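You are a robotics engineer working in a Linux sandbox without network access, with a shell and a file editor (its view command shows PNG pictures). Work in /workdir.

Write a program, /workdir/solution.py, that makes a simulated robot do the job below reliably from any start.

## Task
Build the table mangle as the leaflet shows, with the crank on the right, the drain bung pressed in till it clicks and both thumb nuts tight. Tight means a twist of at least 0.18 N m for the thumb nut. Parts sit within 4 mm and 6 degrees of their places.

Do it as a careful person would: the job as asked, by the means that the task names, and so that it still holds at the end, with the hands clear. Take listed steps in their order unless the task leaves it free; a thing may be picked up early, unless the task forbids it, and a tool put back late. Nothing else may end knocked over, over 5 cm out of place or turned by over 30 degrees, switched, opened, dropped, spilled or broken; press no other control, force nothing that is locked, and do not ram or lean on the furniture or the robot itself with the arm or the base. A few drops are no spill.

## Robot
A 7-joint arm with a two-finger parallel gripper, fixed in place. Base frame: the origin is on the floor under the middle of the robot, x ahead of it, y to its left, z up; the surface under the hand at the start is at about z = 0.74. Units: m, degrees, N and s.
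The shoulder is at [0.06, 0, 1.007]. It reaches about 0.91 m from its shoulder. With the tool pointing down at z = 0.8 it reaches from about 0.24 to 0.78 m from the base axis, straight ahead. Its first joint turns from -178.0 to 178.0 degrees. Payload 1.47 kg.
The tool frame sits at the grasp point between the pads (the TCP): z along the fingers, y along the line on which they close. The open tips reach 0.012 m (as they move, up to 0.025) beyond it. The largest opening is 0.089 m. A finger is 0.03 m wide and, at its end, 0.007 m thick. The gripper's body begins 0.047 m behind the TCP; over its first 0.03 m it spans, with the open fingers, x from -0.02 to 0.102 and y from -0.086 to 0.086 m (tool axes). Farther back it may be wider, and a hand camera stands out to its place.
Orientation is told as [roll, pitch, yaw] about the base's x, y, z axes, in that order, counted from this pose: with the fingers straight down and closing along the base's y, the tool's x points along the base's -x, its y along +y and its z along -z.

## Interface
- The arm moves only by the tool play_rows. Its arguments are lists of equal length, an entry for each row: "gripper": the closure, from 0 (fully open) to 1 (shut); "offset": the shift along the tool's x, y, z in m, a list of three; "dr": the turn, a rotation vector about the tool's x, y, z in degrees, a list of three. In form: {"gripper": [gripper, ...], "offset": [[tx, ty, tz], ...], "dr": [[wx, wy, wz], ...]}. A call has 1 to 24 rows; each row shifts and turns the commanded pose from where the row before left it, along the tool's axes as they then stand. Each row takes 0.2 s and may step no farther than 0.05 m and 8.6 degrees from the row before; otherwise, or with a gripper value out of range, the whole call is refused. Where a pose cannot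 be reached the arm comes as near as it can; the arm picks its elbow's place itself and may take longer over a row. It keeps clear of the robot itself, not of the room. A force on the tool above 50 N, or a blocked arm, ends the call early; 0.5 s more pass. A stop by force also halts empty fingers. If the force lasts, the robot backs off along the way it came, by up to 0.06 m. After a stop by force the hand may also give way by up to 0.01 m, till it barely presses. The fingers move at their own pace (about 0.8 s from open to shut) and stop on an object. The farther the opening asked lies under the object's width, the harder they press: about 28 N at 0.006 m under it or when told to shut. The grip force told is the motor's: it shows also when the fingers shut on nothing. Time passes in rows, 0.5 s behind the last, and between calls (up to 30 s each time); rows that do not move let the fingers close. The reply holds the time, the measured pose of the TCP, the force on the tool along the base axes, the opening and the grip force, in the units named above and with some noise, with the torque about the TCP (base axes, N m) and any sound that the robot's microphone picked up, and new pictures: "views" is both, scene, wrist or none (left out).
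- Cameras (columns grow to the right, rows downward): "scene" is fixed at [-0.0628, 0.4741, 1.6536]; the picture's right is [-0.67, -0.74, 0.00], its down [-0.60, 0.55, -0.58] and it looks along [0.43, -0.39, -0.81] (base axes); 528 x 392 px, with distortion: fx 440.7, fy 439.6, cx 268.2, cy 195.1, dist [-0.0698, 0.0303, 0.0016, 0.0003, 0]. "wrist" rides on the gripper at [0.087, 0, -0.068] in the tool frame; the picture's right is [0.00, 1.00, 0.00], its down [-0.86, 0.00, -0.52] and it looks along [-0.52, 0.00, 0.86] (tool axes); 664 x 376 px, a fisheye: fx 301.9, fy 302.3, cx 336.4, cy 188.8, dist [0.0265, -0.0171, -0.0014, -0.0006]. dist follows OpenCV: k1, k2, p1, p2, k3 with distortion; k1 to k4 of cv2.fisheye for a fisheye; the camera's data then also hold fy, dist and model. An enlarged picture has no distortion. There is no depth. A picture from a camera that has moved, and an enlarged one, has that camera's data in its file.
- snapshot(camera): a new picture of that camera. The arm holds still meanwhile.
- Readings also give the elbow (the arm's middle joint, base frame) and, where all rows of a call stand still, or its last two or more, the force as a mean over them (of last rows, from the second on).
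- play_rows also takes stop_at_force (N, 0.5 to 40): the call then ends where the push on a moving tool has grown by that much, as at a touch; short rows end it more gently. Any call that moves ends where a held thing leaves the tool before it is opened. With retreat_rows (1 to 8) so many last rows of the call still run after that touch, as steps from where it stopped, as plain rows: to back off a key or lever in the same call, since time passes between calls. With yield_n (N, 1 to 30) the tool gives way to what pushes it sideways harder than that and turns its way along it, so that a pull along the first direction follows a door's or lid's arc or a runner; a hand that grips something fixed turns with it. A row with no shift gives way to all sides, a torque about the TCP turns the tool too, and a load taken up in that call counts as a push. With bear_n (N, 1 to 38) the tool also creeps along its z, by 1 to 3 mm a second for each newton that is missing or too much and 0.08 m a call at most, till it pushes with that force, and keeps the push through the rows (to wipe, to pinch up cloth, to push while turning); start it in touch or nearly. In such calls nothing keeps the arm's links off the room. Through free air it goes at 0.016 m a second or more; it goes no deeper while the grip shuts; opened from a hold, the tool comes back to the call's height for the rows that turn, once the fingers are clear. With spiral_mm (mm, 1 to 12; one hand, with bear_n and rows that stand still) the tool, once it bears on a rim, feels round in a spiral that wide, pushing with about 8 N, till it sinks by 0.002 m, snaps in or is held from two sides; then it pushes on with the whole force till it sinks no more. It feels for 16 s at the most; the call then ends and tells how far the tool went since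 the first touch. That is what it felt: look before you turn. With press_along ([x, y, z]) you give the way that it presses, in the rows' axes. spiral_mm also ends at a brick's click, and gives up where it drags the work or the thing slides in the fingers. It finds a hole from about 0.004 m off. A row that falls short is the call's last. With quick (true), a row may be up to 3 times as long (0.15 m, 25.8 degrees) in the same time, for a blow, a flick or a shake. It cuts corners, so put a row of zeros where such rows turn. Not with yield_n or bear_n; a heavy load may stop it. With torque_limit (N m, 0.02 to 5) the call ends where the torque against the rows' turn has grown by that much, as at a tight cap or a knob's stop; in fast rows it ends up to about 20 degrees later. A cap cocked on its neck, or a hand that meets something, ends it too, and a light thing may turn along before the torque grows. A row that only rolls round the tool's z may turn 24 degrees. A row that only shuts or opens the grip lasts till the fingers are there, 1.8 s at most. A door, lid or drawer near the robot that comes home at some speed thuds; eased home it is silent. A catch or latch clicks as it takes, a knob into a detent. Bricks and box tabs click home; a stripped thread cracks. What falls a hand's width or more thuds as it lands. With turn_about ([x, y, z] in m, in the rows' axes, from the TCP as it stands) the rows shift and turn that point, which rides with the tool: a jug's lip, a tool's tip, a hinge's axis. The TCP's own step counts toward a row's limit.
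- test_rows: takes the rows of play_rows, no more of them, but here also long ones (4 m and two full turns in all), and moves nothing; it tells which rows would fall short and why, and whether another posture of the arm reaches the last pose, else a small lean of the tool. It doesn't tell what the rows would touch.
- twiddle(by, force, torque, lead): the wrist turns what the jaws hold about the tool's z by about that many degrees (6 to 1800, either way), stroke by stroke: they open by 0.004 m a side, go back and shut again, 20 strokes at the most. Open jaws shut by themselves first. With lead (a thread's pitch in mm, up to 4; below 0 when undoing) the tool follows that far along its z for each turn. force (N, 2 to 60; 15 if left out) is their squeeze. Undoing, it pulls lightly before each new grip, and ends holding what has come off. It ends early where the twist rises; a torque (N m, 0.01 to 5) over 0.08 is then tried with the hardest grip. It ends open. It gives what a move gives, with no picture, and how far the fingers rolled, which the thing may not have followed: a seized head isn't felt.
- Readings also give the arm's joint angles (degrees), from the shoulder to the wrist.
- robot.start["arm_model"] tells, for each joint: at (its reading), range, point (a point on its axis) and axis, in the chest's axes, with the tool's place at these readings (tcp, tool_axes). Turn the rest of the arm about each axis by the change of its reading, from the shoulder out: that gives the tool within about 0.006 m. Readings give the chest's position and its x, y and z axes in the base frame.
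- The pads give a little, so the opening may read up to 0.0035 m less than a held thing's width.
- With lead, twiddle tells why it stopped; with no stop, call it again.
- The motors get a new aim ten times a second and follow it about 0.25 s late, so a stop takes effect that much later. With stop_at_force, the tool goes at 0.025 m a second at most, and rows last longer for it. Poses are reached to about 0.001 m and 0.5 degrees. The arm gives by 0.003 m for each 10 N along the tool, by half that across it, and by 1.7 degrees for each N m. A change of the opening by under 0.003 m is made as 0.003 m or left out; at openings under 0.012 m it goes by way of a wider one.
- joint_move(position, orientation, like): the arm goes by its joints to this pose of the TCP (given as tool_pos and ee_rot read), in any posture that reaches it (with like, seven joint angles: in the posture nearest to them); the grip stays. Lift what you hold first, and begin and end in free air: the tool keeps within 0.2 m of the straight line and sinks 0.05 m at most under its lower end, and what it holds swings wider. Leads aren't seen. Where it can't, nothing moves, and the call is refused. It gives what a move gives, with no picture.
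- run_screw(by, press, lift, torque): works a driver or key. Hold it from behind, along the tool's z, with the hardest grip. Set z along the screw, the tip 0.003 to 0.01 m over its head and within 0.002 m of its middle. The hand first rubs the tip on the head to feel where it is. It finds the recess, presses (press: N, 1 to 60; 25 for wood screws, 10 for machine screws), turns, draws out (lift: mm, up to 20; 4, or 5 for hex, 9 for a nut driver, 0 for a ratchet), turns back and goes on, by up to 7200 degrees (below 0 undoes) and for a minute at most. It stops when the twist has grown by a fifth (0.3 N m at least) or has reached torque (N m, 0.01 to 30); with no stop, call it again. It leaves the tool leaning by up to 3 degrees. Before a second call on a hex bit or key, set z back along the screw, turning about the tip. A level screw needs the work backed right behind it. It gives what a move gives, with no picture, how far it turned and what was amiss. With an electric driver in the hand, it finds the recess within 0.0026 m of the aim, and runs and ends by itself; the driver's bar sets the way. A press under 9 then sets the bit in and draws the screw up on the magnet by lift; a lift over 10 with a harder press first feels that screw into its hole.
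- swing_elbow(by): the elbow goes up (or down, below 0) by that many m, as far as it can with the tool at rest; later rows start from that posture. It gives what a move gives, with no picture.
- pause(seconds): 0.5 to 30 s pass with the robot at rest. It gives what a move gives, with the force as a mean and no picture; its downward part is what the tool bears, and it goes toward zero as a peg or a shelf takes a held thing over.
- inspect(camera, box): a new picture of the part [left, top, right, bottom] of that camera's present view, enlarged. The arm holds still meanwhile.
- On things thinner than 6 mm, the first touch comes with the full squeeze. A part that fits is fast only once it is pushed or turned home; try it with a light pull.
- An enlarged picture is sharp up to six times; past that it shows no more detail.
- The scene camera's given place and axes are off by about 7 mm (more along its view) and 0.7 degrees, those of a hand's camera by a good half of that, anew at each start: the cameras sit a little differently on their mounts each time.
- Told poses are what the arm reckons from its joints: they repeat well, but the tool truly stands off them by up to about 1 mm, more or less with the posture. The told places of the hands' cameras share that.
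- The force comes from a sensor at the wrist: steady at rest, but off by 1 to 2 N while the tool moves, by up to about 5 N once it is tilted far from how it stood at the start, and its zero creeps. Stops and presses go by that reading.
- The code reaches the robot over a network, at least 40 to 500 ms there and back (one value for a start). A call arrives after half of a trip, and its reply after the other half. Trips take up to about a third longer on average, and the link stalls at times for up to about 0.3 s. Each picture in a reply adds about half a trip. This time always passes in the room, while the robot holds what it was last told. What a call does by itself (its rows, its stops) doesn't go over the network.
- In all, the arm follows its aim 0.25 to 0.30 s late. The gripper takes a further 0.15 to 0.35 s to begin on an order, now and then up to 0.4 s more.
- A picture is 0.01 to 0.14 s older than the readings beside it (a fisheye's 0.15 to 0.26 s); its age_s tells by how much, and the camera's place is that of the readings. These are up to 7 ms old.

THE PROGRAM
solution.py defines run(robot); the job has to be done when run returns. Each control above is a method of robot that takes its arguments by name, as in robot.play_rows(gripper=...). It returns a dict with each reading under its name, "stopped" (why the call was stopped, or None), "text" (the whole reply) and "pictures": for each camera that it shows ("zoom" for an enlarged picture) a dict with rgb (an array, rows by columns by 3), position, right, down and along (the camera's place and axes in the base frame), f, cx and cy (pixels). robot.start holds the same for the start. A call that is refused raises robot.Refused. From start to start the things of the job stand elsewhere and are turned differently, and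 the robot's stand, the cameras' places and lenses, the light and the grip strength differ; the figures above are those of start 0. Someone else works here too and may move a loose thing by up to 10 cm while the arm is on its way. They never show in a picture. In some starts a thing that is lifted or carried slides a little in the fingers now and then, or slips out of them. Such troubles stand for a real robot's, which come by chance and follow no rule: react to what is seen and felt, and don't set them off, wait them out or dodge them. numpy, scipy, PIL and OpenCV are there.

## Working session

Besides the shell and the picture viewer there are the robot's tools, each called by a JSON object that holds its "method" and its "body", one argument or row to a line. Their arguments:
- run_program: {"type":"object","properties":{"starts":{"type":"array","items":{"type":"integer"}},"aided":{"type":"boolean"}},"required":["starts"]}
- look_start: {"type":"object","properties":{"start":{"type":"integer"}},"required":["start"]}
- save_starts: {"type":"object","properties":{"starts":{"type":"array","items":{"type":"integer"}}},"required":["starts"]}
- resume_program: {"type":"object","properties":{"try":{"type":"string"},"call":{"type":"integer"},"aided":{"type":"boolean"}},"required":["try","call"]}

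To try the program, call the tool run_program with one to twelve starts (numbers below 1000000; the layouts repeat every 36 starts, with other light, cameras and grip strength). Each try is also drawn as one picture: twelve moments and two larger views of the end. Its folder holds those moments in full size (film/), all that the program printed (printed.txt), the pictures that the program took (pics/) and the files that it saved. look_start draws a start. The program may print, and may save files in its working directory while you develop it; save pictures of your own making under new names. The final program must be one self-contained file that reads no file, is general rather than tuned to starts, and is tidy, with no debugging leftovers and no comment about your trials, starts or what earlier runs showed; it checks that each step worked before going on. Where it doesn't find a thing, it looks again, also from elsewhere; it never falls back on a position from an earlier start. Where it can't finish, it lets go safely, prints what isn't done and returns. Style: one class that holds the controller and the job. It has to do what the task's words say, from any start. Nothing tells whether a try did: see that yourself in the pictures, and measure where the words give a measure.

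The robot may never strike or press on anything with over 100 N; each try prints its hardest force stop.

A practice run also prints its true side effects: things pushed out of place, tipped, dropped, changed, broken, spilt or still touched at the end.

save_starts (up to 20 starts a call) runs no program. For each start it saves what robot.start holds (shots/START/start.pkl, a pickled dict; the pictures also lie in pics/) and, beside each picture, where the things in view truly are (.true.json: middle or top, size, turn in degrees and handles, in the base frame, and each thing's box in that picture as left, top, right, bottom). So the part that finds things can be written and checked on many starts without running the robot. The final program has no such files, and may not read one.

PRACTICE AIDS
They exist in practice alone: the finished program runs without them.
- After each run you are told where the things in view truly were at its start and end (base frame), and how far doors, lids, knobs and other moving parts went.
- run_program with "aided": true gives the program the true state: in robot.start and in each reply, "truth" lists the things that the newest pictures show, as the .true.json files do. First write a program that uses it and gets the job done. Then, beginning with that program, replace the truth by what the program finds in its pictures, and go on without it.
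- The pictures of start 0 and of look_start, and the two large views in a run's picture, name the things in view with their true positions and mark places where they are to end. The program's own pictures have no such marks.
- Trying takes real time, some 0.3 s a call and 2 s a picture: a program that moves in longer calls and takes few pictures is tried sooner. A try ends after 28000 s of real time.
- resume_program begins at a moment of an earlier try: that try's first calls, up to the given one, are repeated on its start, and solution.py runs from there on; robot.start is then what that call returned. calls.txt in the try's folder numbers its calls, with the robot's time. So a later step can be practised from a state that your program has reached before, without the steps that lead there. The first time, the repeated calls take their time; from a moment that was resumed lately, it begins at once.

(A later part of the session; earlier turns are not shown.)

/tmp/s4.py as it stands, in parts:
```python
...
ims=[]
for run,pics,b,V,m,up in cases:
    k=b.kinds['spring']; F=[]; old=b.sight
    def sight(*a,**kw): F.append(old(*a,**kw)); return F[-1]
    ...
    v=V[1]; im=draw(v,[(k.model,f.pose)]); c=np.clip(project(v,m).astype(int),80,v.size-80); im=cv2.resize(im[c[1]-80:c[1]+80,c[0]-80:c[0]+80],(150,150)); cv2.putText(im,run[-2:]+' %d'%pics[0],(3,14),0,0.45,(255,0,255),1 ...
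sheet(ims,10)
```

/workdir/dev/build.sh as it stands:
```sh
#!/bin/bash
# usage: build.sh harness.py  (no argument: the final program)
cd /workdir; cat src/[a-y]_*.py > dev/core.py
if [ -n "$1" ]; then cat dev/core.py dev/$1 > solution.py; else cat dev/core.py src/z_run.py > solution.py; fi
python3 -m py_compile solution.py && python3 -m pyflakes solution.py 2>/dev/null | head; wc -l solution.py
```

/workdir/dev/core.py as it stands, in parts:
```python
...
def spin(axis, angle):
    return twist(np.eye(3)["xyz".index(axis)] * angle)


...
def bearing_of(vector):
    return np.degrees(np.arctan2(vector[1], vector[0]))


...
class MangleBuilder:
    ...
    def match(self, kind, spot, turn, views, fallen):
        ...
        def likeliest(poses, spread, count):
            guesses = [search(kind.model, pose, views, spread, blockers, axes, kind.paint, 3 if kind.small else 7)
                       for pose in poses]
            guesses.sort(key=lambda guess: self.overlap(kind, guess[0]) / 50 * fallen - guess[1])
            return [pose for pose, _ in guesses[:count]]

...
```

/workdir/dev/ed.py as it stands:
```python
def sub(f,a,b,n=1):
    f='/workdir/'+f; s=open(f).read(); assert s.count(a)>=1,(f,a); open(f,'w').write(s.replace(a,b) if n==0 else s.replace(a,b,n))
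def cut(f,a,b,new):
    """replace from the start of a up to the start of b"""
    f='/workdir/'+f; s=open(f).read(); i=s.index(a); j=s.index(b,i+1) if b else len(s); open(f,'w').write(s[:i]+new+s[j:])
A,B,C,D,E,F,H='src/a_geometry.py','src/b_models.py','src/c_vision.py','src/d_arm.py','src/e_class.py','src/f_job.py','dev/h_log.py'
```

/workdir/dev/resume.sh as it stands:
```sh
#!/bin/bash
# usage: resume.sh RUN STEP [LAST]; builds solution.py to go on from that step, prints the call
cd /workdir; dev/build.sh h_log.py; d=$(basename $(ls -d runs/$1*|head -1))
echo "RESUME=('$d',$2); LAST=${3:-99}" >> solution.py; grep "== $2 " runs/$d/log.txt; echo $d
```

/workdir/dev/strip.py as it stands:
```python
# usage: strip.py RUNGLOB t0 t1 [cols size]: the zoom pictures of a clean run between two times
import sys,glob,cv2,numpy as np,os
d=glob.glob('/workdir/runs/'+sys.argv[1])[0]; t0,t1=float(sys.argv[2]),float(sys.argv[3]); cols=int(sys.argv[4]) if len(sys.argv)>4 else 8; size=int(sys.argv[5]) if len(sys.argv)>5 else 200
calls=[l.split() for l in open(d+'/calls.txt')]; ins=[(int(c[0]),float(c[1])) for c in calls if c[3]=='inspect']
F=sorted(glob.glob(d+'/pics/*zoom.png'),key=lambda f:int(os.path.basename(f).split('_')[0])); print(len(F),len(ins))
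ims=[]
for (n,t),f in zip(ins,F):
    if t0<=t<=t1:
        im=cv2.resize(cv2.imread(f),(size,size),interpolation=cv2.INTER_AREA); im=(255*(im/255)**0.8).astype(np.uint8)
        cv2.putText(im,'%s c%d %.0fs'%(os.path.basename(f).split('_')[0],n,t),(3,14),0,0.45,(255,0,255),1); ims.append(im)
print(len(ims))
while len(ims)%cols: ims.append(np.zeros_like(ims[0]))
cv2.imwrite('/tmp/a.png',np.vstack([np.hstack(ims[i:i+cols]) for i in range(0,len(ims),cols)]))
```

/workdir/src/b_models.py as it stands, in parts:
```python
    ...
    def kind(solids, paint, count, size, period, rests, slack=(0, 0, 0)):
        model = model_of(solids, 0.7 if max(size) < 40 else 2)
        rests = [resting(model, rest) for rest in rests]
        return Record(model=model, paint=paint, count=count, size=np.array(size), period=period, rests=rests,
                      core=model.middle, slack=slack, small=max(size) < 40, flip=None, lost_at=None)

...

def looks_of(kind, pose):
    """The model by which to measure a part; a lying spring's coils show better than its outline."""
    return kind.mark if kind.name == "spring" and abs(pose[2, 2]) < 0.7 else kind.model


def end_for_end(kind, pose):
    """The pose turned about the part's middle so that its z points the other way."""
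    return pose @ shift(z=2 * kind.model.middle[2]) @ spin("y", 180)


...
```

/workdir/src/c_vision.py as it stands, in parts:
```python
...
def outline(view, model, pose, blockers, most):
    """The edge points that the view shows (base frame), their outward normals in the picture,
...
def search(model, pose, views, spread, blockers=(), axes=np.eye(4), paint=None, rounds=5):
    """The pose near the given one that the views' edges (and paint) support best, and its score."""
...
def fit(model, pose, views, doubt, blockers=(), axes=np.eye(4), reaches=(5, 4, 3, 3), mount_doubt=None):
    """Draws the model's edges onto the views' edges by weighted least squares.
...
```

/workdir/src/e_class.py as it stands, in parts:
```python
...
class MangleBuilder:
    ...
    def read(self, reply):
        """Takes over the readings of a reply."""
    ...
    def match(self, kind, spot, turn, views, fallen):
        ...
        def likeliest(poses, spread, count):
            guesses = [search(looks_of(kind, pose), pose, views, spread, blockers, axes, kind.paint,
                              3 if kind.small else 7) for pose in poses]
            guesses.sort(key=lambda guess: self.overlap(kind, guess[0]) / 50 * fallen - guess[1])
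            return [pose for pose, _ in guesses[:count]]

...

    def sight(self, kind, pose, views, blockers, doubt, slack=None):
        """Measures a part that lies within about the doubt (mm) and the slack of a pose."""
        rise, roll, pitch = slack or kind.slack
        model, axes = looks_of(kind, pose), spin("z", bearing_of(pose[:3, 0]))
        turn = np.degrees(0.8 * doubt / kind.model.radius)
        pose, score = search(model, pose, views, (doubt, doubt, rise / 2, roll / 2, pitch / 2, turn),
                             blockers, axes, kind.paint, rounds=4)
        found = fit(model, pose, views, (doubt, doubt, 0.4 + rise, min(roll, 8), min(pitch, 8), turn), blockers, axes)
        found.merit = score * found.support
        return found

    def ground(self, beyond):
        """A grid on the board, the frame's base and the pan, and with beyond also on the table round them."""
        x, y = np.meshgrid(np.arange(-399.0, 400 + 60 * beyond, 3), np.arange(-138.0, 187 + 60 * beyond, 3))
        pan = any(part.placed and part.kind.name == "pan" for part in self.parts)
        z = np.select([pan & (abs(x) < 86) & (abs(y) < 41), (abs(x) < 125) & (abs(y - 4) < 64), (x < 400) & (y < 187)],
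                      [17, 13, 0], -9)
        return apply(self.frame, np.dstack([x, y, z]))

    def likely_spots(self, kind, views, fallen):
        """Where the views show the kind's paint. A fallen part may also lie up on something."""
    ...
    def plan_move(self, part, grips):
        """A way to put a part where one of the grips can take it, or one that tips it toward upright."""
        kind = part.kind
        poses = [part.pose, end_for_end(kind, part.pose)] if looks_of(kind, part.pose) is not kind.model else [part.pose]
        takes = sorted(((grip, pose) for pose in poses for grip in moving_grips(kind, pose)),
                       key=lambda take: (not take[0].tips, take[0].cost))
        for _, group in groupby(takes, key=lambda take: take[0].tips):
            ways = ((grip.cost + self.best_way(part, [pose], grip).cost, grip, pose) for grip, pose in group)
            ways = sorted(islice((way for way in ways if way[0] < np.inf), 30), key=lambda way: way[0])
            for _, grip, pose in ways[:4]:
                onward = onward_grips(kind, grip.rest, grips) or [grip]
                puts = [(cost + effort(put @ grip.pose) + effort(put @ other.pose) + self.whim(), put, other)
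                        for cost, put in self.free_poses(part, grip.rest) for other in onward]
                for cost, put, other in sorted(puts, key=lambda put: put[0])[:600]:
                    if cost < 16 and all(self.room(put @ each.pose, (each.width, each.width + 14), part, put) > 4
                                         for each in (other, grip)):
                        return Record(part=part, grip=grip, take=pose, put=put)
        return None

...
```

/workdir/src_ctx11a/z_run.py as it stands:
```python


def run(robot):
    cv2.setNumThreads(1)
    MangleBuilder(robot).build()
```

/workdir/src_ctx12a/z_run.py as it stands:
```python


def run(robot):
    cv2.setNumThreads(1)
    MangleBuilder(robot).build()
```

```bash
cd /workdir && cat > /tmp/e.py <<'E'
exec(open('/workdir/dev/ed.py').read())
cut(B,'def looks_of(kind, pose):','def end_for_end','''def is_lying_spring(kind, pose):
    return kind.name == "spring" and abs(pose[2, 2]) < 0.7


''')
sub(E,'''            guesses = [search(looks_of(kind, pose), pose, views, spread, blockers, axes, kind.paint,
                              3 if kind.small else 7) for pose in poses]
''','''            guesses = [search(kind.model, pose, views, spread, blockers, axes, kind.paint, 3 if kind.small else 7)
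                       for pose in poses]
''')
cut(E,'''    def sight(self, kind, pose''','''    def ground''','''    def sight(self, kind, pose, views, blockers, doubt, slack=None):
        """Measures a part that lies within about the doubt (mm) and the slack of a pose.

        From near, a lying spring's coils show better than its outline.
        """
        rise, roll, pitch = slack or kind.slack
        axes = spin("z", bearing_of(pose[:3, 0]))
        turn = np.degrees(0.8 * doubt / kind.model.radius)
        pose, score = search(kind.model, pose, views, (doubt, doubt, rise / 2, roll / 2, pitch / 2, turn),
                             blockers, axes, kind.paint, rounds=4)
        found = fit(kind.model, pose, views, (doubt, doubt, 0.4 + rise, min(roll, 8), min(pitch, 8), turn),
                    blockers, axes)
        found.merit = score * found.support
        if is_lying_spring(kind, pose):
            pose, score = search(kind.mark, found.pose, views, (3, 3, rise / 2, 0, 0, 12), blockers, axes, rounds=4)
            if 2 * score > found.merit:
                found.pose, found.merit = pose, 2 * score
        return found

''')
sub(E,'''        poses = [part.pose, end_for_end(kind, part.pose)] if looks_of(kind, part.pose) is not kind.model else [part.pose]
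''','''        poses = [part.pose, end_for_end(kind, part.pose)] if is_lying_spring(kind, part.pose) else [part.pose]
''')
E
python3 /tmp/e.py; sed -i "s/^for run,pics,b,V,m,up in cases:/cases=[c for i,c in enumerate(cases) if not c[5] or i%4==0 or c[1][0]==92][int(sys.argv[1])::2]\nfor run,pics,b,V,m,up in cases:/; s#^sheet(ims,10)#sheet(ims,10,path='/tmp/a%s.png'%sys.argv[1])#" /tmp/s4.py; (python3 /tmp/s4.py 0 > /tmp/o0 & python3 /tmp/s4.py 1 > /tmp/o1; wait); cat /tmp/o0 /tmp/o1 | sort | sed 's/_start//; s/[][,'"'"']//g'; python3 -c "
import cv2,numpy as np;cv2.imwrite('/tmp/a.png',np.vstack([cv2.imread('/tmp/a%d.png'%i) for i in (0,1)]))"
```

```text
03334 53 was UP now UP 1.08 UP m 1.08 ring 0.65 z 10.1 LY m 0.37 ring 0.09 z 5.6
03337 102 was LY now LY 1.16 -- LY m 1.16 ring 0.41 z 6.8
03337 108 was LY now LY 1.14 UP m 0.15 ring 0.36 z 0.8 LY m 1.14 ring 0.42 z 6.7
03337 114 was LY now LY 1.16 -- LY m 1.16 ring 0.41 z 6.7
03337 120 was LY now LY 0.99 UP m 0.40 ring 0.27 z 0.6 LY m 0.99 ring 0.38 z 6.7
03337 126 was LY now LY 0.95 UP m 0.46 ring 0.31 z 3.3 LY m 0.95 ring 0.40 z 5.8
03337 132 was LY now LY 0.96 UP m 0.50 ring 0.31 z 3.2 LY m 0.96 ring 0.39 z 6.9
03337 138 was LY now LY 1.02 UP m 0.50 ring 0.32 z 3.0 LY m 1.02 ring 0.40 z 6.5
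03337 147 was LY now LY 1.01 UP m 0.46 ring 0.24 z 10.4 LY m 1.01 ring 0.40 z 6.8
03337 162 was LY now LY 0.07 -- LY m 0.44 ring 0.21 z 36.7
03337 84 was LY now LY 0.83 -- LY m 0.83 ring 0.36 z 7.0
03337 90 was LY now LY 1.16 UP m 0.45 ring 0.37 z -2.0 LY m 1.16 ring 0.44 z 7.2
03337 96 was LY now LY 0.85 UP m 0.41 ring 0.30 z 5.5 LY m 0.85 ring 0.38 z 4.6
03439 217 was LY now LY 0.07 -- LY m 0.56 ring 0.07 z 32.7
03444 108 was LY now LY 0.14 UP m 0.32 ring 0.24 z 38.1 LY m 0.42 ring -0.01 z 34.5
03444 89 was UP now UP 0.93 UP m 0.93 ring 0.51 z 10.6 LY m 0.54 ring 0.14 z 9.0
03447 92 was UP now UP 1.03 UP m 1.03 ring 0.48 z 11.2 LY m 0.30 ring 0.13 z 8.7
03753 64 was UP now UP 0.82 UP m 0.82 ring 0.48 z 10.9 LY m 0.35 ring 0.15 z 9.2
04163 104 was LY now LY 0.68 UP m 0.35 ring 0.27 z 1.5 LY m 0.68 ring 0.09 z 6.9
04163 108 was LY now LY 1.05 UP m 0.46 ring 0.38 z 4.2 LY m 1.05 ring 0.43 z 6.2
04163 118 was LY now LY 1.08 UP m 0.51 ring 0.33 z 4.7 LY m 1.08 ring 0.43 z 6.3
04163 128 was LY now LY 1.11 UP m 0.39 ring 0.32 z 6.4 LY m 1.11 ring 0.48 z 7.4
04163 145 was LY now LY 1.07 UP m 0.47 ring 0.29 z 6.5 LY m 1.07 ring 0.45 z 8.6
04163 80 was UP now UP 0.86 UP m 0.86 ring 0.41 z 9.6 LY m 0.36 ring 0.18 z 9.3
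04163 97 was LY now LY 0.68 -- LY m 0.68 ring 0.08 z 6.1
04165 96 was LY now LY 1.12 UP m 0.43 ring 0.30 z -2.0 LY m 1.12 ring 0.40 z 5.8
04474 126 was LY now LY 1.06 UP m 0.43 ring 0.27 z 8.1 LY m 1.06 ring 0.42 z 6.5
04474 97 was LY now LY 1.11 UP m 0.40 ring 0.28 z 8.7 LY m 1.11 ring 0.40 z 7.4
04476 111 was LY now LY 1.07 UP m 0.42 ring 0.26 z 9.1 LY m 1.07 ring 0.40 z 6.9
04476 126 was LY now LY 0.97 UP m 0.39 ring 0.24 z 4.5 LY m 0.97 ring 0.40 z 7.1
04476 141 was LY now LY 0.93 UP m 0.34 ring 0.29 z 1.4 LY m 0.93 ring 0.35 z 6.6
04476 74 was LY now LY 0.94 UP m 0.40 ring 0.27 z 5.3 LY m 0.94 ring 0.37 z 6.5
04476 92 was UP now LY 0.84 UP m 0.42 ring 0.31 z 2.5 LY m 0.84 ring 0.32 z 5.9
047 306 was LY now LY 1.00 UP m 0.35 ring 0.30 z 1.8 LY m 1.00 ring 0.39 z 0.9
047 396 was LY now LY 1.02 UP m 0.36 ring 0.24 z 5.6 LY m 1.02 ring 0.36 z 0.6
047 450 was LY now LY 1.11 UP m 0.43 ring 0.36 z 5.0 LY m 1.11 ring 0.42 z 6.3
047 499 was LY now LY 0.96 UP m 0.42 ring 0.28 z 2.5 LY m 0.96 ring 0.35 z 6.0
frame 411.9 381.3 749.0 | 0.0 0.0 -45.0 0.8274296094459582 mount 1.3 1.5 1.0 | 0.1 -0.1 -0.1
frame 411.9 381.3 749.0 | 0.0 0.0 -45.0 0.8274296094459582 mount 1.3 1.5 1.0 | 0.1 -0.1 -0.1[ WARN:0@0.033] global loadsave.cpp:275 findDecoder imread_('/tmp/a0.png'): can't open/read file: check file path/integrity
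Traceback (most recent call last):
  File "<string>", line 2, in <module>
    import cv2,numpy as np;cv2.imwrite('/tmp/a.png',np.vstack([cv2.imread('/tmp/a%d.png'%i) for i in (0,1)]))
                                                    ~~~~~~~~~^^^^^^^^^^^^^^^^^^^^^^^^^^^^^^^^^^^^^^^^^^^^^^^
ValueError: all the input arrays must have same number of dimensions, but the array at index 0 has 2 dimension(s) and the array at index 1 has 3 dimension(s)
```

```bash
cd /workdir && free -m | head -2; cat /sys/fs/cgroup/memory.events 2>/dev/null; sed 's/\[int(sys.argv\[1\])::2\]/[0::2][13:]/' /tmp/s4.py > /tmp/s5.py; python3 /tmp/s5.py 0 | sed 's/_start//; s/[][,'"'"']//g'; echo rc $?; python3 -c "
import cv2,numpy as np;cv2.imwrite('/tmp/a.png',np.vstack([cv2.imread('/tmp/a%d.png'%i) for i in (0,1)]))"
```

```text
               total        used        free      shared  buff/cache   available
Mem:            3984         365        3597          13         251        3619
frame 411.9 381.3 749.0 | 0.0 0.0 -45.0 0.8274296094459582 mount 1.3 1.5 1.0 | 0.1 -0.1 -0.1
04163 152 was UP now UP 0.77 UP m 0.77 ring 0.41 z 10.7 LY m 0.27 ring 0.10 z 9.6
04473 110 was UP now UP 0.92 UP m 0.92 ring 0.49 z 10.6 LY m 0.37 ring 0.17 z 8.9
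04474 117 was LY now LY 1.07 UP m 0.43 ring 0.35 z 3.9 LY m 1.07 ring 0.44 z 7.1
04474 135 was LY now LY 1.12 UP m 0.29 ring 0.29 z 6.5 LY m 1.12 ring 0.45 z 6.2
04476 83 was LY now LY 1.00 UP m 0.56 ring 0.31 z 4.4 LY m 1.00 ring 0.40 z 6.0
04476 102 was LY now LY 0.95 UP m 0.36 ring 0.29 z 3.6 LY m 0.95 ring 0.34 z 5.2
04476 120 was LY now LY 1.14 UP m 0.31 ring 0.28 z 5.9 LY m 1.14 ring 0.42 z 5.2
04476 135 was LY now LY 1.01 UP m 0.39 ring 0.22 z 2.9 LY m 1.01 ring 0.39 z 7.5
04476 153 was LY now LY 0.93 UP m 0.37 ring 0.20 z 4.2 LY m 0.93 ring 0.36 z 7.0
047 361 was LY now LY 0.93 UP m 0.37 ring 0.20 z 8.9 LY m 0.93 ring 0.38 z 2.2
047 426 was LY now LY 1.11 UP m 0.42 ring 0.41 z 4.6 LY m 1.11 ring 0.43 z 6.4
047 473 was LY now LY 1.08 UP m 0.50 ring 0.29 z -0.1 LY m 1.08 ring 0.42 z 6.1
047 651 was LY now LY 0.94 UP m 0.41 ring 0.31 z 3.0 LY m 0.94 ring 0.32 z 6.4
rc 0
```

```bash
cd /workdir && cp /tmp/a.png /tmp/b.png; sed 's/\[int(sys.argv\[1\])::2\]/[0::2][11:13]/' /tmp/s4.py > /tmp/s5.py; /usr/bin/env bash -c 'python3 /tmp/s5.py 5; echo rc $?' | sed 's/_start//; s/[][,'"'"']//g'
```

```text
frame 411.9 381.3 749.0 | 0.0 0.0 -45.0 0.8274296094459582 mount 1.3 1.5 1.0 | 0.1 -0.1 -0.1
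04163 118 was LY now LY 1.08 UP m 0.51 ring 0.33 z 4.7 LY m 1.08 ring 0.43 z 6.3
04163 141 was LY now LY 0.62 UP m 0.39 ring 0.25 z 1.6 LY m 0.62 ring 0.09 z 7.3
rc 0
```

View /tmp/a.png

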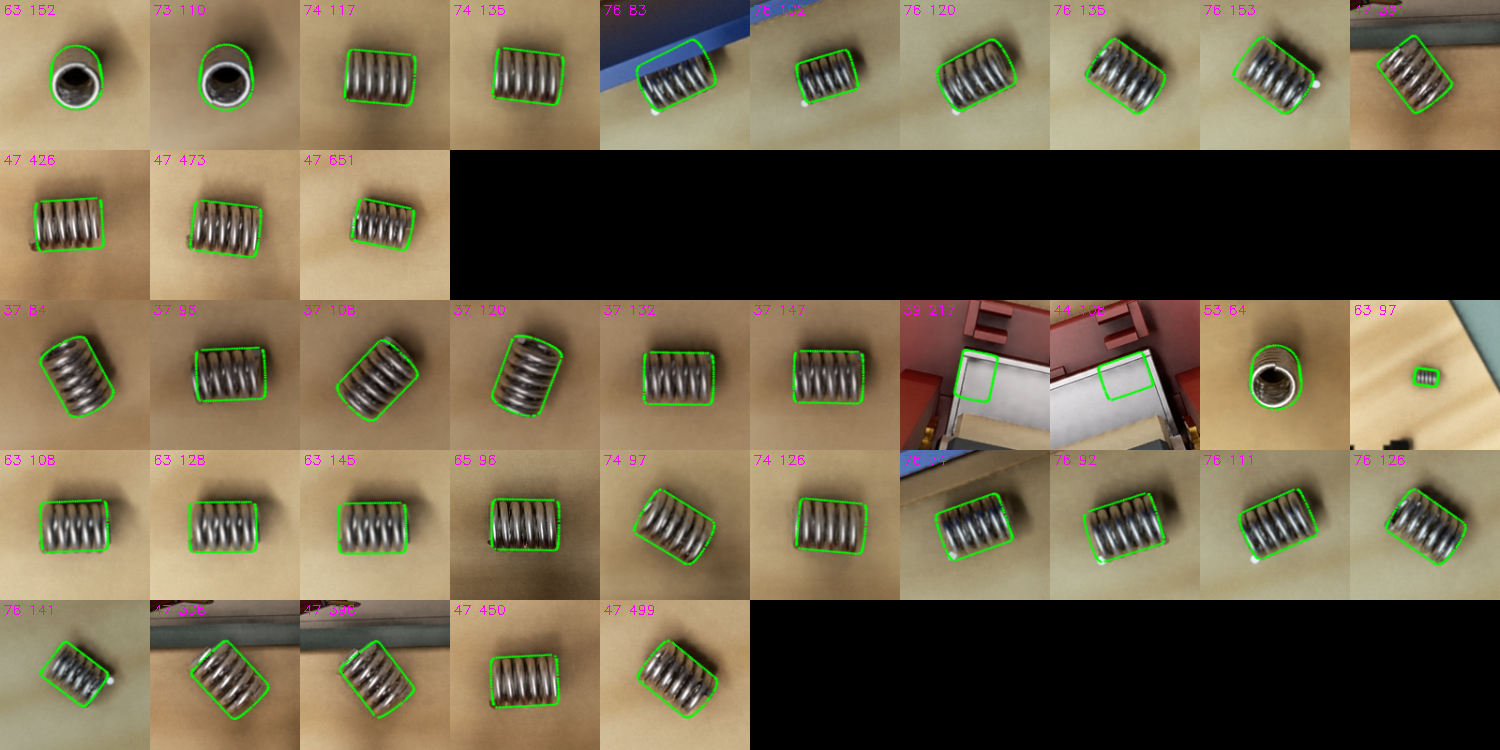

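```bash
cd /workdir && echo "REPEAT=[120,190,230,None,100,170,150,None]; TRIES=25" > dev/opts.py; dev/resume.sh 044_start69 8 10; python3 dev/lint.py | head -20
```

```text
2239 solution.py
 1172 == 8 fit_spring (-1,) call 468 real 1950
044_start69
unused def __getattr__
unused globals ['run']
undefined builtins run
undefined builtins run
undefined resource run
undefined resource run
classes ['MangleBuilder', 'Dev', 'Counted']
missing attrs set()
['print(f"Trouble: {trouble}.")', 'print(f"Trouble while withdrawing: {trouble}.")', 'print("The mangle is built.")', 'print(f"Stopped: {trouble}. Not done: {\', \'.join(name for name, _, _ in steps)}.")', 'import pickle, time, traceback, sys', "def log(self,*a): print('%5.0f'%self.reply['time'],*a,file=self.out,flush=True)", "for t in self.robot.last.get('truth') or []:", "S=pickle.load(open('/workdir/runs/%s/state_%d.pkl'%RESUME,'rb')); self.robot.n=S.pop('n')", "pickle.dump(dict(n=self.robot.n,parts=[dict(p.__dict__,kind=p.kind.name,views=[]) for p in self.parts],stands=[(names[id(m)],p) for m,p in self.stands],**{k:getattr(self,k) for k in ('frame','wide','camera','opening','aim','heard','rails')}),open('state_%d.pkl'%i,'wb'))", "if RESUME: robot.start=dict(robot.start,pictures=pickle.load(open('/workdir/shots/0/start.pkl','rb'))['pictures'])", "b=Dev(robot); b.shots=[]; b.t0=time.time(); b.rng=np.random.default_rng(); b.out=open('log.txt','w'); import os; b.log(os.getcwd())", 'if k: return builtins.print(*a,**k)', "if not str(a[0]).startswith('Trouble'): builtins.print(*a)", "pickle.dump(b.shots,open('shots.pkl','wb')); b.log('mem',resource.getrusage(resource.RUSAGE_SELF).ru_maxrss//1024,'cpu %.0f'%time.process_time()); b.out.close()", "if os.path.exists('/workdir/dev/opts.py'): exec(open('/workdir/dev/opts.py').read())"]
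```

{"method": "resume_program", "body": {
  "try": "044_start69",
  "call": 468
}}

```text
start 69: the program ran to its end; ended at 2183 s after 398 calls; force stops 0; side effects: none; picture: runs/048_start69/film.png
truly, at the start (base frame, m): drip pan middle [0.364, 0.301, 0.759], turned -92.0 degrees; crank roller middle [0.319, -0.272, 0.771], turned 0.0 degrees; plain roller middle [0.45, 0.25, 0.776], turned 0.0 degrees; bronze bearing middle [0.409, -0.214, 0.762], turned 37.0 degrees; pressure block middle [0.415, -0.338, 0.765], turned -179.0 degrees; pressure spring middle [0.508, -0.228, 0.76], turned 135.0 degrees; bronze bearing middle [0.425, -0.26, 0.762], turned -90.0 degrees; pressure block middle [0.415, -0.383, 0.765], turned -167.0 degrees; pressure spring middle [0.477, -0.3, 0.76], turned 152.0 degrees; top bar middle [0.53, 0.255, 0.763], turned -90.0 degrees; splash guard middle [0.565, -0.29, 0.779], turned -90.0 degrees; thumb nut middle [0.524, -0.333, 0.757], turned -117.0 degrees; thumb nut middle [0.469, -0.366, 0.757], turned 47.0 degrees; drain bung middle [0.308, 0.009, 0.757], turned 176.0 degrees; mangle frame middle [0.414, -0.02, 0.846], turned -90.0 degrees; mangle board middle [0.43, -0.02, 0.751], turned -90.0 degrees
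truly, at the end (base frame, m): drip pan middle [0.41, -0.021, 0.773], turned -90.0 degrees; crank roller middle [0.408, -0.048, 0.803], turned 180.0 degrees; plain roller middle [0.411, -0.022, 0.861], turned 0.0 degrees; bronze bearing middle [0.41, 0.085, 0.812], turned 90.0 degrees; pressure block middle [0.41, -0.125, 0.889], turned -90.0 degrees; pressure spring middle [0.411, -0.125, 0.907], turned 65.0 degrees; bronze bearing middle [0.41, -0.125, 0.812], turned -90.0 degrees; pressure block middle [0.41, 0.085, 0.889], turned -90.0 degrees; pressure spring middle [0.41, 0.084, 0.907], turned 24.0 degrees; top bar middle [0.53, 0.255, 0.763], turned -90.0 degrees; splash guard middle [0.565, -0.29, 0.779], turned -90.0 degrees; thumb nut middle [0.524, -0.333, 0.757], turned -117.0 degrees; thumb nut middle [0.469, -0.366, 0.757], turned 47.0 degrees; drain bung middle [0.381, -0.076, 0.776], turned 18.0 degrees; mangle frame middle [0.414, -0.02, 0.846], turned -90.0 degrees; mangle board middle [0.43, -0.02, 0.751], turned -90.0 degrees
The mangle is built.
```

```bash
cd /workdir; grep "==\|SAY\|SLIP\|aside\|picked\|DOOM\|SHORT\|seat\|stock" runs/048_start69/log.txt | sed 's/  */ /g' | cut -c1-175
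```

```text
 1172 == 8 fit_spring (-1,) call 468 real 0
 1196 picked pic 2 merit 0.94 firm 0.99 moved [0.2 0.0 0.0 | 0.0 0.0 -13.3] gap 15.1 F [ 0.2 -0.5 -0.1] grip 16.5
 1196 DOOM 120
 1203 SLIP spring after 9.3 s, 137 mm [155.0 106.1 53.8 | -0.1 0.1 89.8] call 482
 1203 SAY Trouble: the spring slipped out of the fingers. pic 2 call 482
 1217 seat spring pic 3 merit 0.12 sup 0.48 n 122 off 3.2 [-103.1 2.6 148.2 | 0.2 0.1 -0.3]
 1238 stock () {'fallen': True} ['spring[165.9 61.5 6.5 | 3.5 -89.9 3.5]'] missing [] 5.4s
 1286 picked pic 12 merit 0.79 firm 0.86 moved [-0.8 1.0 -0.1 | 0.0 0.0 -13.4] gap 15.1 F [ 0.5 -0.5 -0.6] grip 16.8
 1286 DOOM 190
 1296 SLIP spring after 11.7 s, 215 mm [0.6 102.3 74.7 | 0.3 -0.6 76.2] call 516
 1296 SAY Trouble: the spring slipped out of the fingers. pic 12 call 516
 1309 seat spring pic 13 merit 0.11 sup 0.43 n 122 off 3.3 [-103.1 2.8 148.1 | 0.5 0.1 -0.4]
 1329 stock () {'fallen': True} ['spring[51.3 101.6 -3.2 | 0.0 0.0 -37.3]'] missing [] 5.0s
 1384 picked pic 22 merit 0.86 firm 0.99 moved [1.3 0.1 -0.1 | 0.6 0.0 -8.5] gap 14.7 F [ 0.1 -0.8 -0.5] grip 15.6
 1384 DOOM 230
 1392 SLIP spring after 10.0 s, 257 mm [-87.9 10.6 224.4 | -0.8 -0.2 95.9] call 554
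 1392 SAY Trouble: the spring slipped out of the fingers. pic 22 call 554
 1404 seat spring pic 23 merit 0.08 sup 0.44 n 123 off 2.8 [-102.5 -1.3 148.0 | -0.1 0.1 -0.4]
 1424 stock () {'fallen': True} ['spring[5.0 120.5 7.9 | 51.4 -79.0 51.4]'] missing [] 5.8s
 1453 move aside [142.3 59.5 6.6 | -125.3 -4.3 -125.3] -> ('[272.0 63.0 0.8 | -6.0 -14.2 -45.8]', 'tool', '[165.7 61.1 29.2 | 174.8 6.0 -38.8]') 1.9s
 1479 picked pic 32 merit 1.08 firm 0.80 moved [-0.3 0.8 -0.9 | 2.6 0.0 0.0] gap 14.5 F [ 0.3 -0.9 -0.5] grip 16.7
 1546 picked pic 38 merit 0.91 firm 0.95 moved [-0.2 -0.2 -0.3 | 0.0 0.0 -13.4] gap 14.5 F [ 0.5 -0.7 -0.5] grip 16.7
 1546 DOOM None
 1576 seat spring pic 40 merit 0.84 sup 0.68 n 124 off 1.9 [-105.5 1.8 147.9 | -0.1 -0.1 1.1]
 1576 == 9 fit_spring (1,) call 628 real 506
 1581 move aside [-2.7 97.9 7.0 | -86.0 -56.7 -86.0] -> ('[231.3 -1.5 7.7 | -106.1 -35.3 -106.1]', 'tool', '[1.6 108.0 28.0 | 150.2 99.1 0.0]') 3.6s
 1598 picked pic 42 merit 1.00 firm 0.88 moved [-0.0 -0.6 0.7 | -0.3 -0.0 -0.0] gap 14.5 F [ 0.3 -0.7 -0.6] grip 16.5
 1640 move aside [249.0 12.9 7.0 | 28.9 -86.6 28.9] -> ('[242.1 93.1 0.8 | -17.9 7.1 136.0]', 'tool', '[250.3 13.9 29.6 | 159.8 53.4 -35.4]') 1.7s
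 1658 picked pic 48 merit 1.21 firm 0.93 moved [0.0 -0.7 -1.4 | 0.1 -0.0 0.0] gap 14.5 F [-0.1 -0.7 -0.3] grip 17.1
 1724 picked pic 54 merit 1.03 firm 0.99 moved [-1.5 0.2 -0.4 | 0.0 0.0 -0.3] gap 15.1 F [ 0.3 -0.7 0.1] grip 18.3
 1724 DOOM 100
 1732 SLIP spring after 9.7 s, 209 mm [156.5 34.1 205.8 | -0.2 1.2 60.1] call 692
 1732 SAY Trouble: the spring slipped out of the fingers. pic 54 call 692
 1745 seat spring pic 55 merit 0.12 sup 0.35 n 123 off 1.5 [104.2 1.2 148.2 | -0.2 -0.2 -0.2]
 1769 stock () {'fallen': True} ['spring[164.7 75.2 7.6 | 102.1 -40.3 102.1]'] missing [] 4.8s
 1798 move aside [163.5 74.7 7.5 | 100.1 -42.6 100.1] -> ('[271.6 62.7 0.8 | -7.3 -13.8 -55.8]', 'tool', '[179.8 57.7 30.2 | -153.5 65.4 34.0]') 1.9s
 1819 picked pic 64 merit 1.07 firm 0.89 moved [0.1 0.1 -1.6 | -0.9 -0.0 -0.0] gap 14.5 F [ 0.6 -0.6 -0.2] grip 16.0
 1886 picked pic 70 merit 0.81 firm 0.88 moved [-0.3 -0.2 -0.1 | 0.0 0.0 0.5] gap 15.5 F [ 0.7 -0.6 -0.1] grip 19.8
 1886 DOOM 170
 1895 SLIP spring after 9.9 s, 237 mm [146.9 16.2 225.4 | 0.3 -0.3 82.3] call 755
 1895 SAY Trouble: the spring slipped out of the fingers. pic 70 call 755
 1910 seat spring pic 71 merit 0.13 sup 0.36 n 123 off 1.8 [103.8 1.3 148.1 | 0.3 -0.2 0.1]
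 1933 stock () {'fallen': True} ['spring[231.3 18.5 6.6 | 115.0 -22.7 115.0]'] missing [] 5.1s
 1963 move aside [232.9 20.2 6.1 | 111.3 -28.3 111.3] -> ('[241.9 92.9 0.8 | -6.4 -14.1 -48.3]', 'tool', '[253.5 9.0 28.7 | -164.7 42.0 36.5]') 1.9s
 1982 picked pic 80 merit 1.17 firm 0.91 moved [0.1 -0.4 -2.0 | 1.3 0.0 0.0] gap 14.5 F [ 0.7 -0.7 -0.4] grip 18.0
 2057 picked pic 86 merit 0.79 firm 0.70 moved [-0.4 0.0 -0.4 | -0.1 -0.0 -1.2] gap 15.5 F [ 0.4 -0.6 -0.4] grip 19.8
 2057 DOOM 150
 2066 SLIP spring after 10.2 s, 221 mm [158.5 34.7 217.1 | -1.4 -2.2 37.6] call 822
 2066 SAY Trouble: the spring slipped out of the fingers. pic 86 call 822
 2078 seat spring pic 87 merit 0.12 sup 0.38 n 124 off 2.7 [103.3 -2.2 148.2 | -0.2 -0.1 -0.6]
 2103 stock () {'fallen': True} ['spring[177.1 47.4 -3.9 | 0.0 0.0 4.0]'] missing [] 4.5s
 2151 picked pic 96 merit 0.94 firm 0.95 moved [-0.5 -0.2 -0.4 | 0.0 0.0 -3.8] gap 15.5 F [ 0.7 -1. -0.6] grip 19.5
 2151 DOOM None
 2170 seat spring pic 98 merit 0.85 sup 0.56 n 120 off 4.5 [108.5 -2.9 148.1 | 0.1 -0.1 -0.4]
 2170 SAY The mangle is built. pic 98 call 861
```

```bash
cd /workdir && python3 - <<'E'
import glob,re,collections
for f in sorted(glob.glob('runs/04[0-4]*/log.txt')):
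    step=None;S=collections.OrderedDict()
    for l in open(f):
        if ' == ' in l: step=' '.join(l.split()[2:5]); S[step]=[]
        elif step and 'SAY Trouble' in l: S[step].append(re.sub(r'the |\. pic.*|out of fingers','',l.split('Trouble: ')[1].strip().replace('the ','')))
        elif step and 'move aside' in l: S[step].append('M')
    for s,t in S.items():
        if len(t)>=4 and 'guard' not in s and 'spring' not in s: print(f[5:16],s,t)
E
```

```text
041_start59 7 fit_block (1,) ['M', 'block had to be pushed', 'stopped in row 12: force on tool passed its limit at 69 N (readings are from after stop); commanded pose is now measured one', 'stopped in row 12: force on tool passed its limit at 62 N (readings are from after stop); commanded pose is now measured one', 'stopped in row 12: force on tool passed its limit at 67 N (readings are from after stop); commanded pose is now measured one', 'M', 'block had to be pushed', 'stopped in row 12: force on tool passed its limit at 62 N (readings are from after stop); commanded pose is now measured one', 'stopped in row 12: force on tool passed its limit at 65 N (readings are from after stop); commanded pose is now measured one', 'M', 'hand has no room to get at block', 'stopped in row 12: force on tool passed its limit at 66 N (readings are from after stop); commanded pose is now measured one', 'stopped in row 12: force on tool passed its limit at 66 N (readings are from after stop); commanded pose is now measured one', 'M', 'block had to be pushed', 'stopped in row 12: force on tool passed its limit at 65 N (readings are from after stop); commanded pose is now measured one']
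041_start60 4 fit_crank_roller () ['crank roller slipped ', 'crank roller is not in its place', 'crank roller was not found', 'crank roller was not found', 'crank roller was not found', 'crank roller was not found', 'crank roller was not found', 'crank roller was not found', 'crank roller was not found', 'crank roller was not found', 'crank roller was not found', 'crank roller was not found']
041_start62 3 fit_bearing (1,) ['M', 'bearing slipped ', 'bearing slipped ', 'M', 'hand has no room to get at bearing', 'M', 'hand has no room to get at bearing', 'M', 'hand has no room to get at bearing', 'M', 'hand has no room to get at bearing', 'M', 'hand has no room to get at bearing', 'M', 'hand has no room to get at bearing', 'M', 'hand has no room to get at bearing', 'bearing was not found', 'M', 'hand has no room to get at bearing', 'bearing was not found']
041_start64 1 fit_bung () ['M', 'M', 'M', 'M', 'bung does not go in', 'bung does not go in', 'bung does not go in', 'bung does not go in', 'bung does not go in', 'bung slipped ', 'M', 'bung does not go in', 'bung does not go in', 'fingers missed bung', 'M', 'bung does not go in', 'bung does not go in', 'bung does not go in']
044_start73 7 fit_block (1,) ['M', 'block slipped ', 'M', 'stopped in row 19: arm was blocked (forearm on something outside); commanded pose is now measured one', 'M', 'stopped in row 19: arm was blocked; commanded pose is now measured one', 'M']
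044_start74 12 fit_nut (1,) ['M', 'nut slipped ', 'M', 'M', 'nut slipped ']
044_start75 12 fit_nut (1,) ['M', 'nut slipped ', 'M', 'nut slipped ', 'M', 'fingers missed nut', 'M', 'M']
```

```bash
cd /workdir && rm -f dev/opts.py && dev/build.sh && python3 dev/lint.py && awk 'length>120{print FILENAME":"FNR": "length}' solution.py; cp solution.py dev/clean_049.py; cp -r src src_ctx12b; md5sum solution.py
```

```text
2091 solution.py
unused globals ['run']
classes ['MangleBuilder']
missing attrs set()
['print(f"Trouble: {trouble}.")', 'print(f"Trouble while withdrawing: {trouble}.")', 'print("The mangle is built.")', 'print(f"Stopped: {trouble}. Not done: {\', \'.join(name for name, _, _ in steps)}.")']
c090e71f4a842829be29e48bb6e93c16  solution.py
```

{"method": "run_program", "body": {
  "starts": [81,82,83,84,85],
  "aided": false
}}

```text
start 81: the program ran to its end; ended at 1439 s after 571 calls; force stops 0; side effects: none; picture: runs/049_start81/film.png
truly, at the start (base frame, m): drip pan middle [0.042, 0.566, 0.759], turned -45.0 degrees; crank roller middle [0.418, 0.175, 0.771], turned 45.0 degrees; plain roller middle [0.141, 0.636, 0.776], turned 45.0 degrees; bronze bearing middle [0.417, 0.296, 0.762], turned -88.0 degrees; pressure block middle [0.573, 0.212, 0.765], turned -9.0 degrees; pressure spring middle [0.532, 0.358, 0.76], turned 45.0 degrees; bronze bearing middle [0.455, 0.255, 0.762], turned 12.0 degrees; pressure block middle [0.548, 0.158, 0.765], turned -109.0 degrees; pressure spring middle [0.491, 0.305, 0.76], turned 94.0 degrees; top bar middle [0.28, 0.611, 0.76], turned 135.0 degrees; splash guard middle [0.605, 0.336, 0.779], turned -45.0 degrees; thumb nut middle [0.592, 0.298, 0.757], turned -41.0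 degrees; thumb nut middle [0.629, 0.233, 0.757], turned 12.0 degrees; drain bung middle [0.205, 0.34, 0.757], turned -125.0 degrees
truly, at the end (base frame, m): drip pan middle [0.305, 0.417, 0.773], turned -44.0 degrees; crank roller middle [0.322, 0.397, 0.803], turned -135.0 degrees; plain roller middle [0.305, 0.416, 0.862], turned 45.0 degrees; bronze bearing middle [0.378, 0.343, 0.812], turned -45.0 degrees; pressure block middle [0.378, 0.343, 0.889], turned -45.0 degrees; pressure spring middle [0.379, 0.344, 0.907], turned -160.0 degrees; bronze bearing middle [0.23, 0.492, 0.812], turned -45.0 degrees; pressure block middle [0.23, 0.492, 0.889], turned -45.0 degrees; pressure spring middle [0.231, 0.492, 0.907], turned 107.0 degrees; top bar middle [0.304, 0.417, 0.926], turned -45.0 degrees; splash guard middle [0.346, 0.458, 0.793], turned -45.0 degrees; thumb nut middle [0.393, 0.358, 0.94], turned -59.0 degrees; thumb nut middle [0.215, 0.477, 0.94], turned 1.0 degrees; drain bung middle [0.325, 0.359, 0.776], turned 87.0 degrees; mangle frame middle [0.307, 0.42, 0.846], turned -45.0 degrees; mangle board middle [0.318, 0.432, 0.751], turned -45.0 degrees
Trouble: the spring slipped out of the fingers.
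Trouble: the bar is not where it was.
Trouble: the fingers met something at the bar.
The mangle is built.

start 82: the program ran to its end; ended at 1365 s after 518 calls; force stops 0; side effects: none; picture: runs/049_start82/film.png
truly, at the start (base frame, m): drip pan middle [0.341, 0.381, 0.759], turned -74.0 degrees; crank roller middle [0.319, -0.172, 0.771], turned 0.0 degrees; plain roller middle [0.45, 0.35, 0.776], turned 0.0 degrees; bronze bearing middle [0.393, -0.109, 0.762], turned 96.0 degrees; pressure block middle [0.425, -0.22, 0.765], turned -90.0 degrees; pressure spring middle [0.575, -0.296, 0.76], turned 99.0 degrees; bronze bearing middle [0.425, -0.16, 0.762], turned -90.0 degrees; pressure block middle [0.406, -0.277, 0.765], turned 33.0 degrees; pressure spring middle [0.537, -0.234, 0.76], turned 60.0 degrees; top bar middle [0.53, 0.355, 0.763], turned -90.0 degrees; splash guard middle [0.565, -0.19, 0.779], turned -90.0 degrees; thumb nut middle [0.495, -0.22, 0.757], turned -90.0 degrees; thumb nut middle [0.495, -0.28, 0.757], turned -90.0 degrees; drain bung middle [0.287, 0.236, 0.757], turned 70.0 degrees; mangle frame middle [0.414, 0.08, 0.846], turned -90.0 degrees; mangle board middle [0.43, 0.08, 0.751], turned -90.0 degrees
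truly, at the end (base frame, m): drip pan middle [0.411, 0.079, 0.773], turned -90.0 degrees; crank roller middle [0.409, 0.055, 0.803], turned 180.0 degrees; plain roller middle [0.41, 0.08, 0.862], turned 0.0 degrees; bronze bearing middle [0.41, -0.025, 0.812], turned -90.0 degrees; pressure block middle [0.41, -0.025, 0.889], turned -90.0 degrees; pressure spring middle [0.412, 0.185, 0.907], turned -176.0 degrees; bronze bearing middle [0.411, 0.185, 0.812], turned -90.0 degrees; pressure block middle [0.41, 0.185, 0.889], turned 90.0 degrees; pressure spring middle [0.411, -0.025, 0.907], turned 47.0 degrees; top bar middle [0.41, 0.081, 0.926], turned -90.0 degrees; splash guard middle [0.468, 0.079, 0.793], turned -90.0 degrees; thumb nut middle [0.39, 0.185, 0.94], turned -105.0 degrees; thumb nut middle [0.431, -0.025, 0.94], turned -102.0 degrees; drain bung middle [0.383, 0.024, 0.776], turned 17.0 degrees; mangle frame middle [0.414, 0.08, 0.846], turned -90.0 degrees; mangle board middle [0.43, 0.08, 0.751], turned -90.0 degrees
Trouble: the bearing slipped out of the fingers.
Trouble: the nut slipped out of the fingers.
The mangle is built.

start 83: the program ran to its end; ended at 1490 s after 574 calls; force stops 0; side effects: none; picture: runs/049_start83/film.png
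truly, at the start (base frame, m): drip pan middle [0.46, -0.148, 0.759], turned -135.0 degrees; crank roller middle [0.069, -0.524, 0.771], turned -45.0 degrees; plain roller middle [0.53, -0.247, 0.776], turned -52.0 degrees; bronze bearing middle [0.194, -0.548, 0.762], turned -135.0 degrees; pressure block middle [0.112, -0.655, 0.765], turned 61.0 degrees; pressure spring middle [0.244, -0.598, 0.76], turned -135.0 degrees; bronze bearing middle [0.132, -0.597, 0.762], turned -72.0 degrees; pressure block middle [0.056, -0.667, 0.765], turned 147.0 degrees; pressure spring middle [0.079, -0.699, 0.76], turned -100.0 degrees; top bar middle [0.59, -0.301, 0.763], turned -135.0 degrees; splash guard middle [0.23, -0.711, 0.779], turned -135.0 degrees; thumb nut middle [0.181, -0.679, 0.757], turned 153.0 degrees; thumb nut middle [0.137, -0.75, 0.757], turned 34.0 degrees; drain bung middle [0.354, -0.219, 0.762], turned -135.0 degrees; mangle frame middle [0.314, -0.413, 0.846], turned -135.0 degrees; mangle board middle [0.325, -0.424, 0.751], turned -135.0 degrees
truly, at the end (base frame, m): drip pan middle [0.311, -0.411, 0.773], turned -135.0 degrees; crank roller middle [0.291, -0.426, 0.803], turned 135.0 degrees; plain roller middle [0.312, -0.41, 0.861], turned -45.0 degrees; bronze bearing middle [0.237, -0.484, 0.812], turned -135.0 degrees; pressure block middle [0.385, -0.336, 0.889], turned 45.0 degrees; pressure spring middle [0.385, -0.336, 0.907], turned -117.0 degrees; bronze bearing middle [0.385, -0.335, 0.812], turned 45.0 degrees; pressure block middle [0.237, -0.485, 0.889], turned -135.0 degrees; pressure spring middle [0.237, -0.484, 0.907], turned -46.0 degrees; top bar middle [0.312, -0.41, 0.926], turned -135.0 degrees; splash guard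 middle [0.352, -0.451, 0.793], turned -135.0 degrees; thumb nut middle [0.371, -0.321, 0.94], turned 126.0 degrees; thumb nut middle [0.251, -0.499, 0.94], turned 49.0 degrees; drain bung middle [0.253, -0.431, 0.776], turned -158.0 degrees; mangle frame middle [0.314, -0.413, 0.846], turned -135.0 degrees; mangle board middle [0.325, -0.424, 0.751], turned -135.0 degrees
Trouble: the pan is not where it was.
Trouble: the crank roller slipped out of the fingers.
Trouble: the block slipped out of the fingers.
Trouble: the nut slipped out of the fingers.
The mangle is built.

start 84: the program ran to its end; ended at 1595 s after 577 calls; force stops 0; side effects: none; picture: runs/049_start84/film.png
truly, at the start (base frame, m): drip pan middle [0.334, 0.332, 0.759], turned 120.0 degrees; crank roller middle [0.319, -0.222, 0.771], turned 0.0 degrees; plain roller middle [0.45, 0.3, 0.776], turned 0.0 degrees; bronze bearing middle [0.451, -0.141, 0.762], turned 48.0 degrees; pressure block middle [0.425, -0.27, 0.765], turned -90.0 degrees; pressure spring middle [0.499, -0.131, 0.76], turned 164.0 degrees; bronze bearing middle [0.463, -0.197, 0.762], turned 54.0 degrees; pressure block middle [0.425, -0.33, 0.765], turned -90.0 degrees; pressure spring middle [0.53, -0.216, 0.76], turned 100.0 degrees; top bar middle [0.53, 0.305, 0.763], turned -90.0 degrees; splash guard middle [0.565, -0.24, 0.779], turned -90.0 degrees; thumb nut middle [0.495, -0.27, 0.757], turned -90.0 degrees; thumb nut middle [0.495, -0.33, 0.757], turned -90.0 degrees; drain bung middle [0.27, 0.174, 0.757], turned 118.0 degrees; mangle frame middle [0.414, 0.03, 0.846], turned -90.0 degrees
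truly, at the end (base frame, m): drip pan middle [0.41, 0.029, 0.773], turned -90.0 degrees; crank roller middle [0.412, 0.003, 0.803], turned 0.0 degrees; plain roller middle [0.411, 0.029, 0.862], turned -180.0 degrees; bronze bearing middle [0.41, -0.075, 0.812], turned 90.0 degrees; pressure block middle [0.41, -0.075, 0.889], turned -90.0 degrees; pressure spring middle [0.408, -0.075, 0.907], turned -16.0 degrees; bronze bearing middle [0.41, 0.135, 0.812], turned 90.0 degrees; pressure block middle [0.41, 0.134, 0.889], turned -90.0 degrees; pressure spring middle [0.409, 0.134, 0.907], turned 82.0 degrees; top bar middle [0.41, 0.029, 0.926], turned -90.0 degrees; splash guard middle [0.468, 0.029, 0.793], turned -90.0 degrees; thumb nut middle [0.431, -0.075, 0.94], turned -104.0 degrees; thumb nut middle [0.39, 0.135, 0.94], turned -126.0 degrees; drain bung middle [0.382, -0.026, 0.776], turned 41.0 degrees; mangle frame middle [0.414, 0.03, 0.846], turned -90.0 degrees; mangle board middle [0.43, 0.03, 0.751], turned -90.0 degrees
Trouble: the block slipped out of the fingers.
Trouble: the block is not where it was.
Trouble: the bar slipped out of the fingers.
The mangle is built.

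start 85: the program ran to its end; ended at 2078 s after 821 calls; force stops 0; side effects: none; picture: runs/049_start85/film.png
truly, at the start (base frame, m): drip pan middle [0.38, 0.42, 0.759], turned -90.0 degrees; crank roller middle [0.369, -0.122, 0.771], turned 0.0 degrees; plain roller middle [0.5, 0.4, 0.776], turned 0.0 degrees; bronze bearing middle [0.453, -0.033, 0.762], turned 158.0 degrees; pressure block middle [0.475, -0.17, 0.765], turned -90.0 degrees; pressure spring middle [0.549, -0.066, 0.76], turned 95.0 degrees; bronze bearing middle [0.475, -0.11, 0.762], turned -90.0 degrees; pressure block middle [0.585, -0.082, 0.765], turned 173.0 degrees; pressure spring middle [0.572, -0.131, 0.76], turned -153.0 degrees; top bar middle [0.58, 0.345, 0.763], turned -92.0 degrees; splash guard middle [0.615, -0.14, 0.779], turned -90.0 degrees; thumb nut middle [0.545, -0.17, 0.757], turned -90.0 degrees; thumb nut middle [0.545, -0.23, 0.757], turned -90.0 degrees; drain bung middle [0.33, 0.242, 0.758], turned 138.0 degrees
truly, at the end (base frame, m): drip pan middle [0.46, 0.129, 0.773], turned -90.0 degrees; crank roller middle [0.457, 0.103, 0.803], turned 180.0 degrees; plain roller middle [0.46, 0.13, 0.861], turned 0.0 degrees; bronze bearing middle [0.46, 0.025, 0.812], turned -90.0 degrees; pressure block middle [0.46, 0.235, 0.889], turned -90.0 degrees; pressure spring middle [0.461, 0.024, 0.907], turned 113.0 degrees; bronze bearing middle [0.46, 0.235, 0.812], turned -90.0 degrees; pressure block middle [0.46, 0.025, 0.889], turned 90.0 degrees; pressure spring middle [0.46, 0.235, 0.907], turned 62.0 degrees; top bar middle [0.46, 0.129, 0.926], turned -90.0 degrees; splash guard middle [0.518, 0.131, 0.793], turned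 90.0 degrees; thumb nut middle [0.44, 0.235, 0.94], turned -89.0 degrees; thumb nut middle [0.481, 0.025, 0.94], turned -101.0 degrees; drain bung middle [0.433, 0.074, 0.776], turned 153.0 degrees; mangle frame middle [0.464, 0.13, 0.846], turned -90.0 degrees; mangle board middle [0.48, 0.13, 0.751], turned -90.0 degrees
Trouble: the bung is not where it was.
Trouble: the spring slipped out of the fingers.
Trouble: the fingers missed the bar.
Trouble: the fingers missed the bar.
Trouble: the fingers missed the bar.
Trouble: the fingers missed the bar.
Trouble: the fingers missed the bar.
Trouble: the fingers missed the bar.
Trouble: the fingers missed the bar.
Trouble: the guard slipped out of the fingers.
Trouble: the fingers met something at the guard.
The mangle is built.
```

```bash
cd /workdir; python3 dev/strip.py 049_start85 700 1500 10 180
```

```text
199 199
92
```

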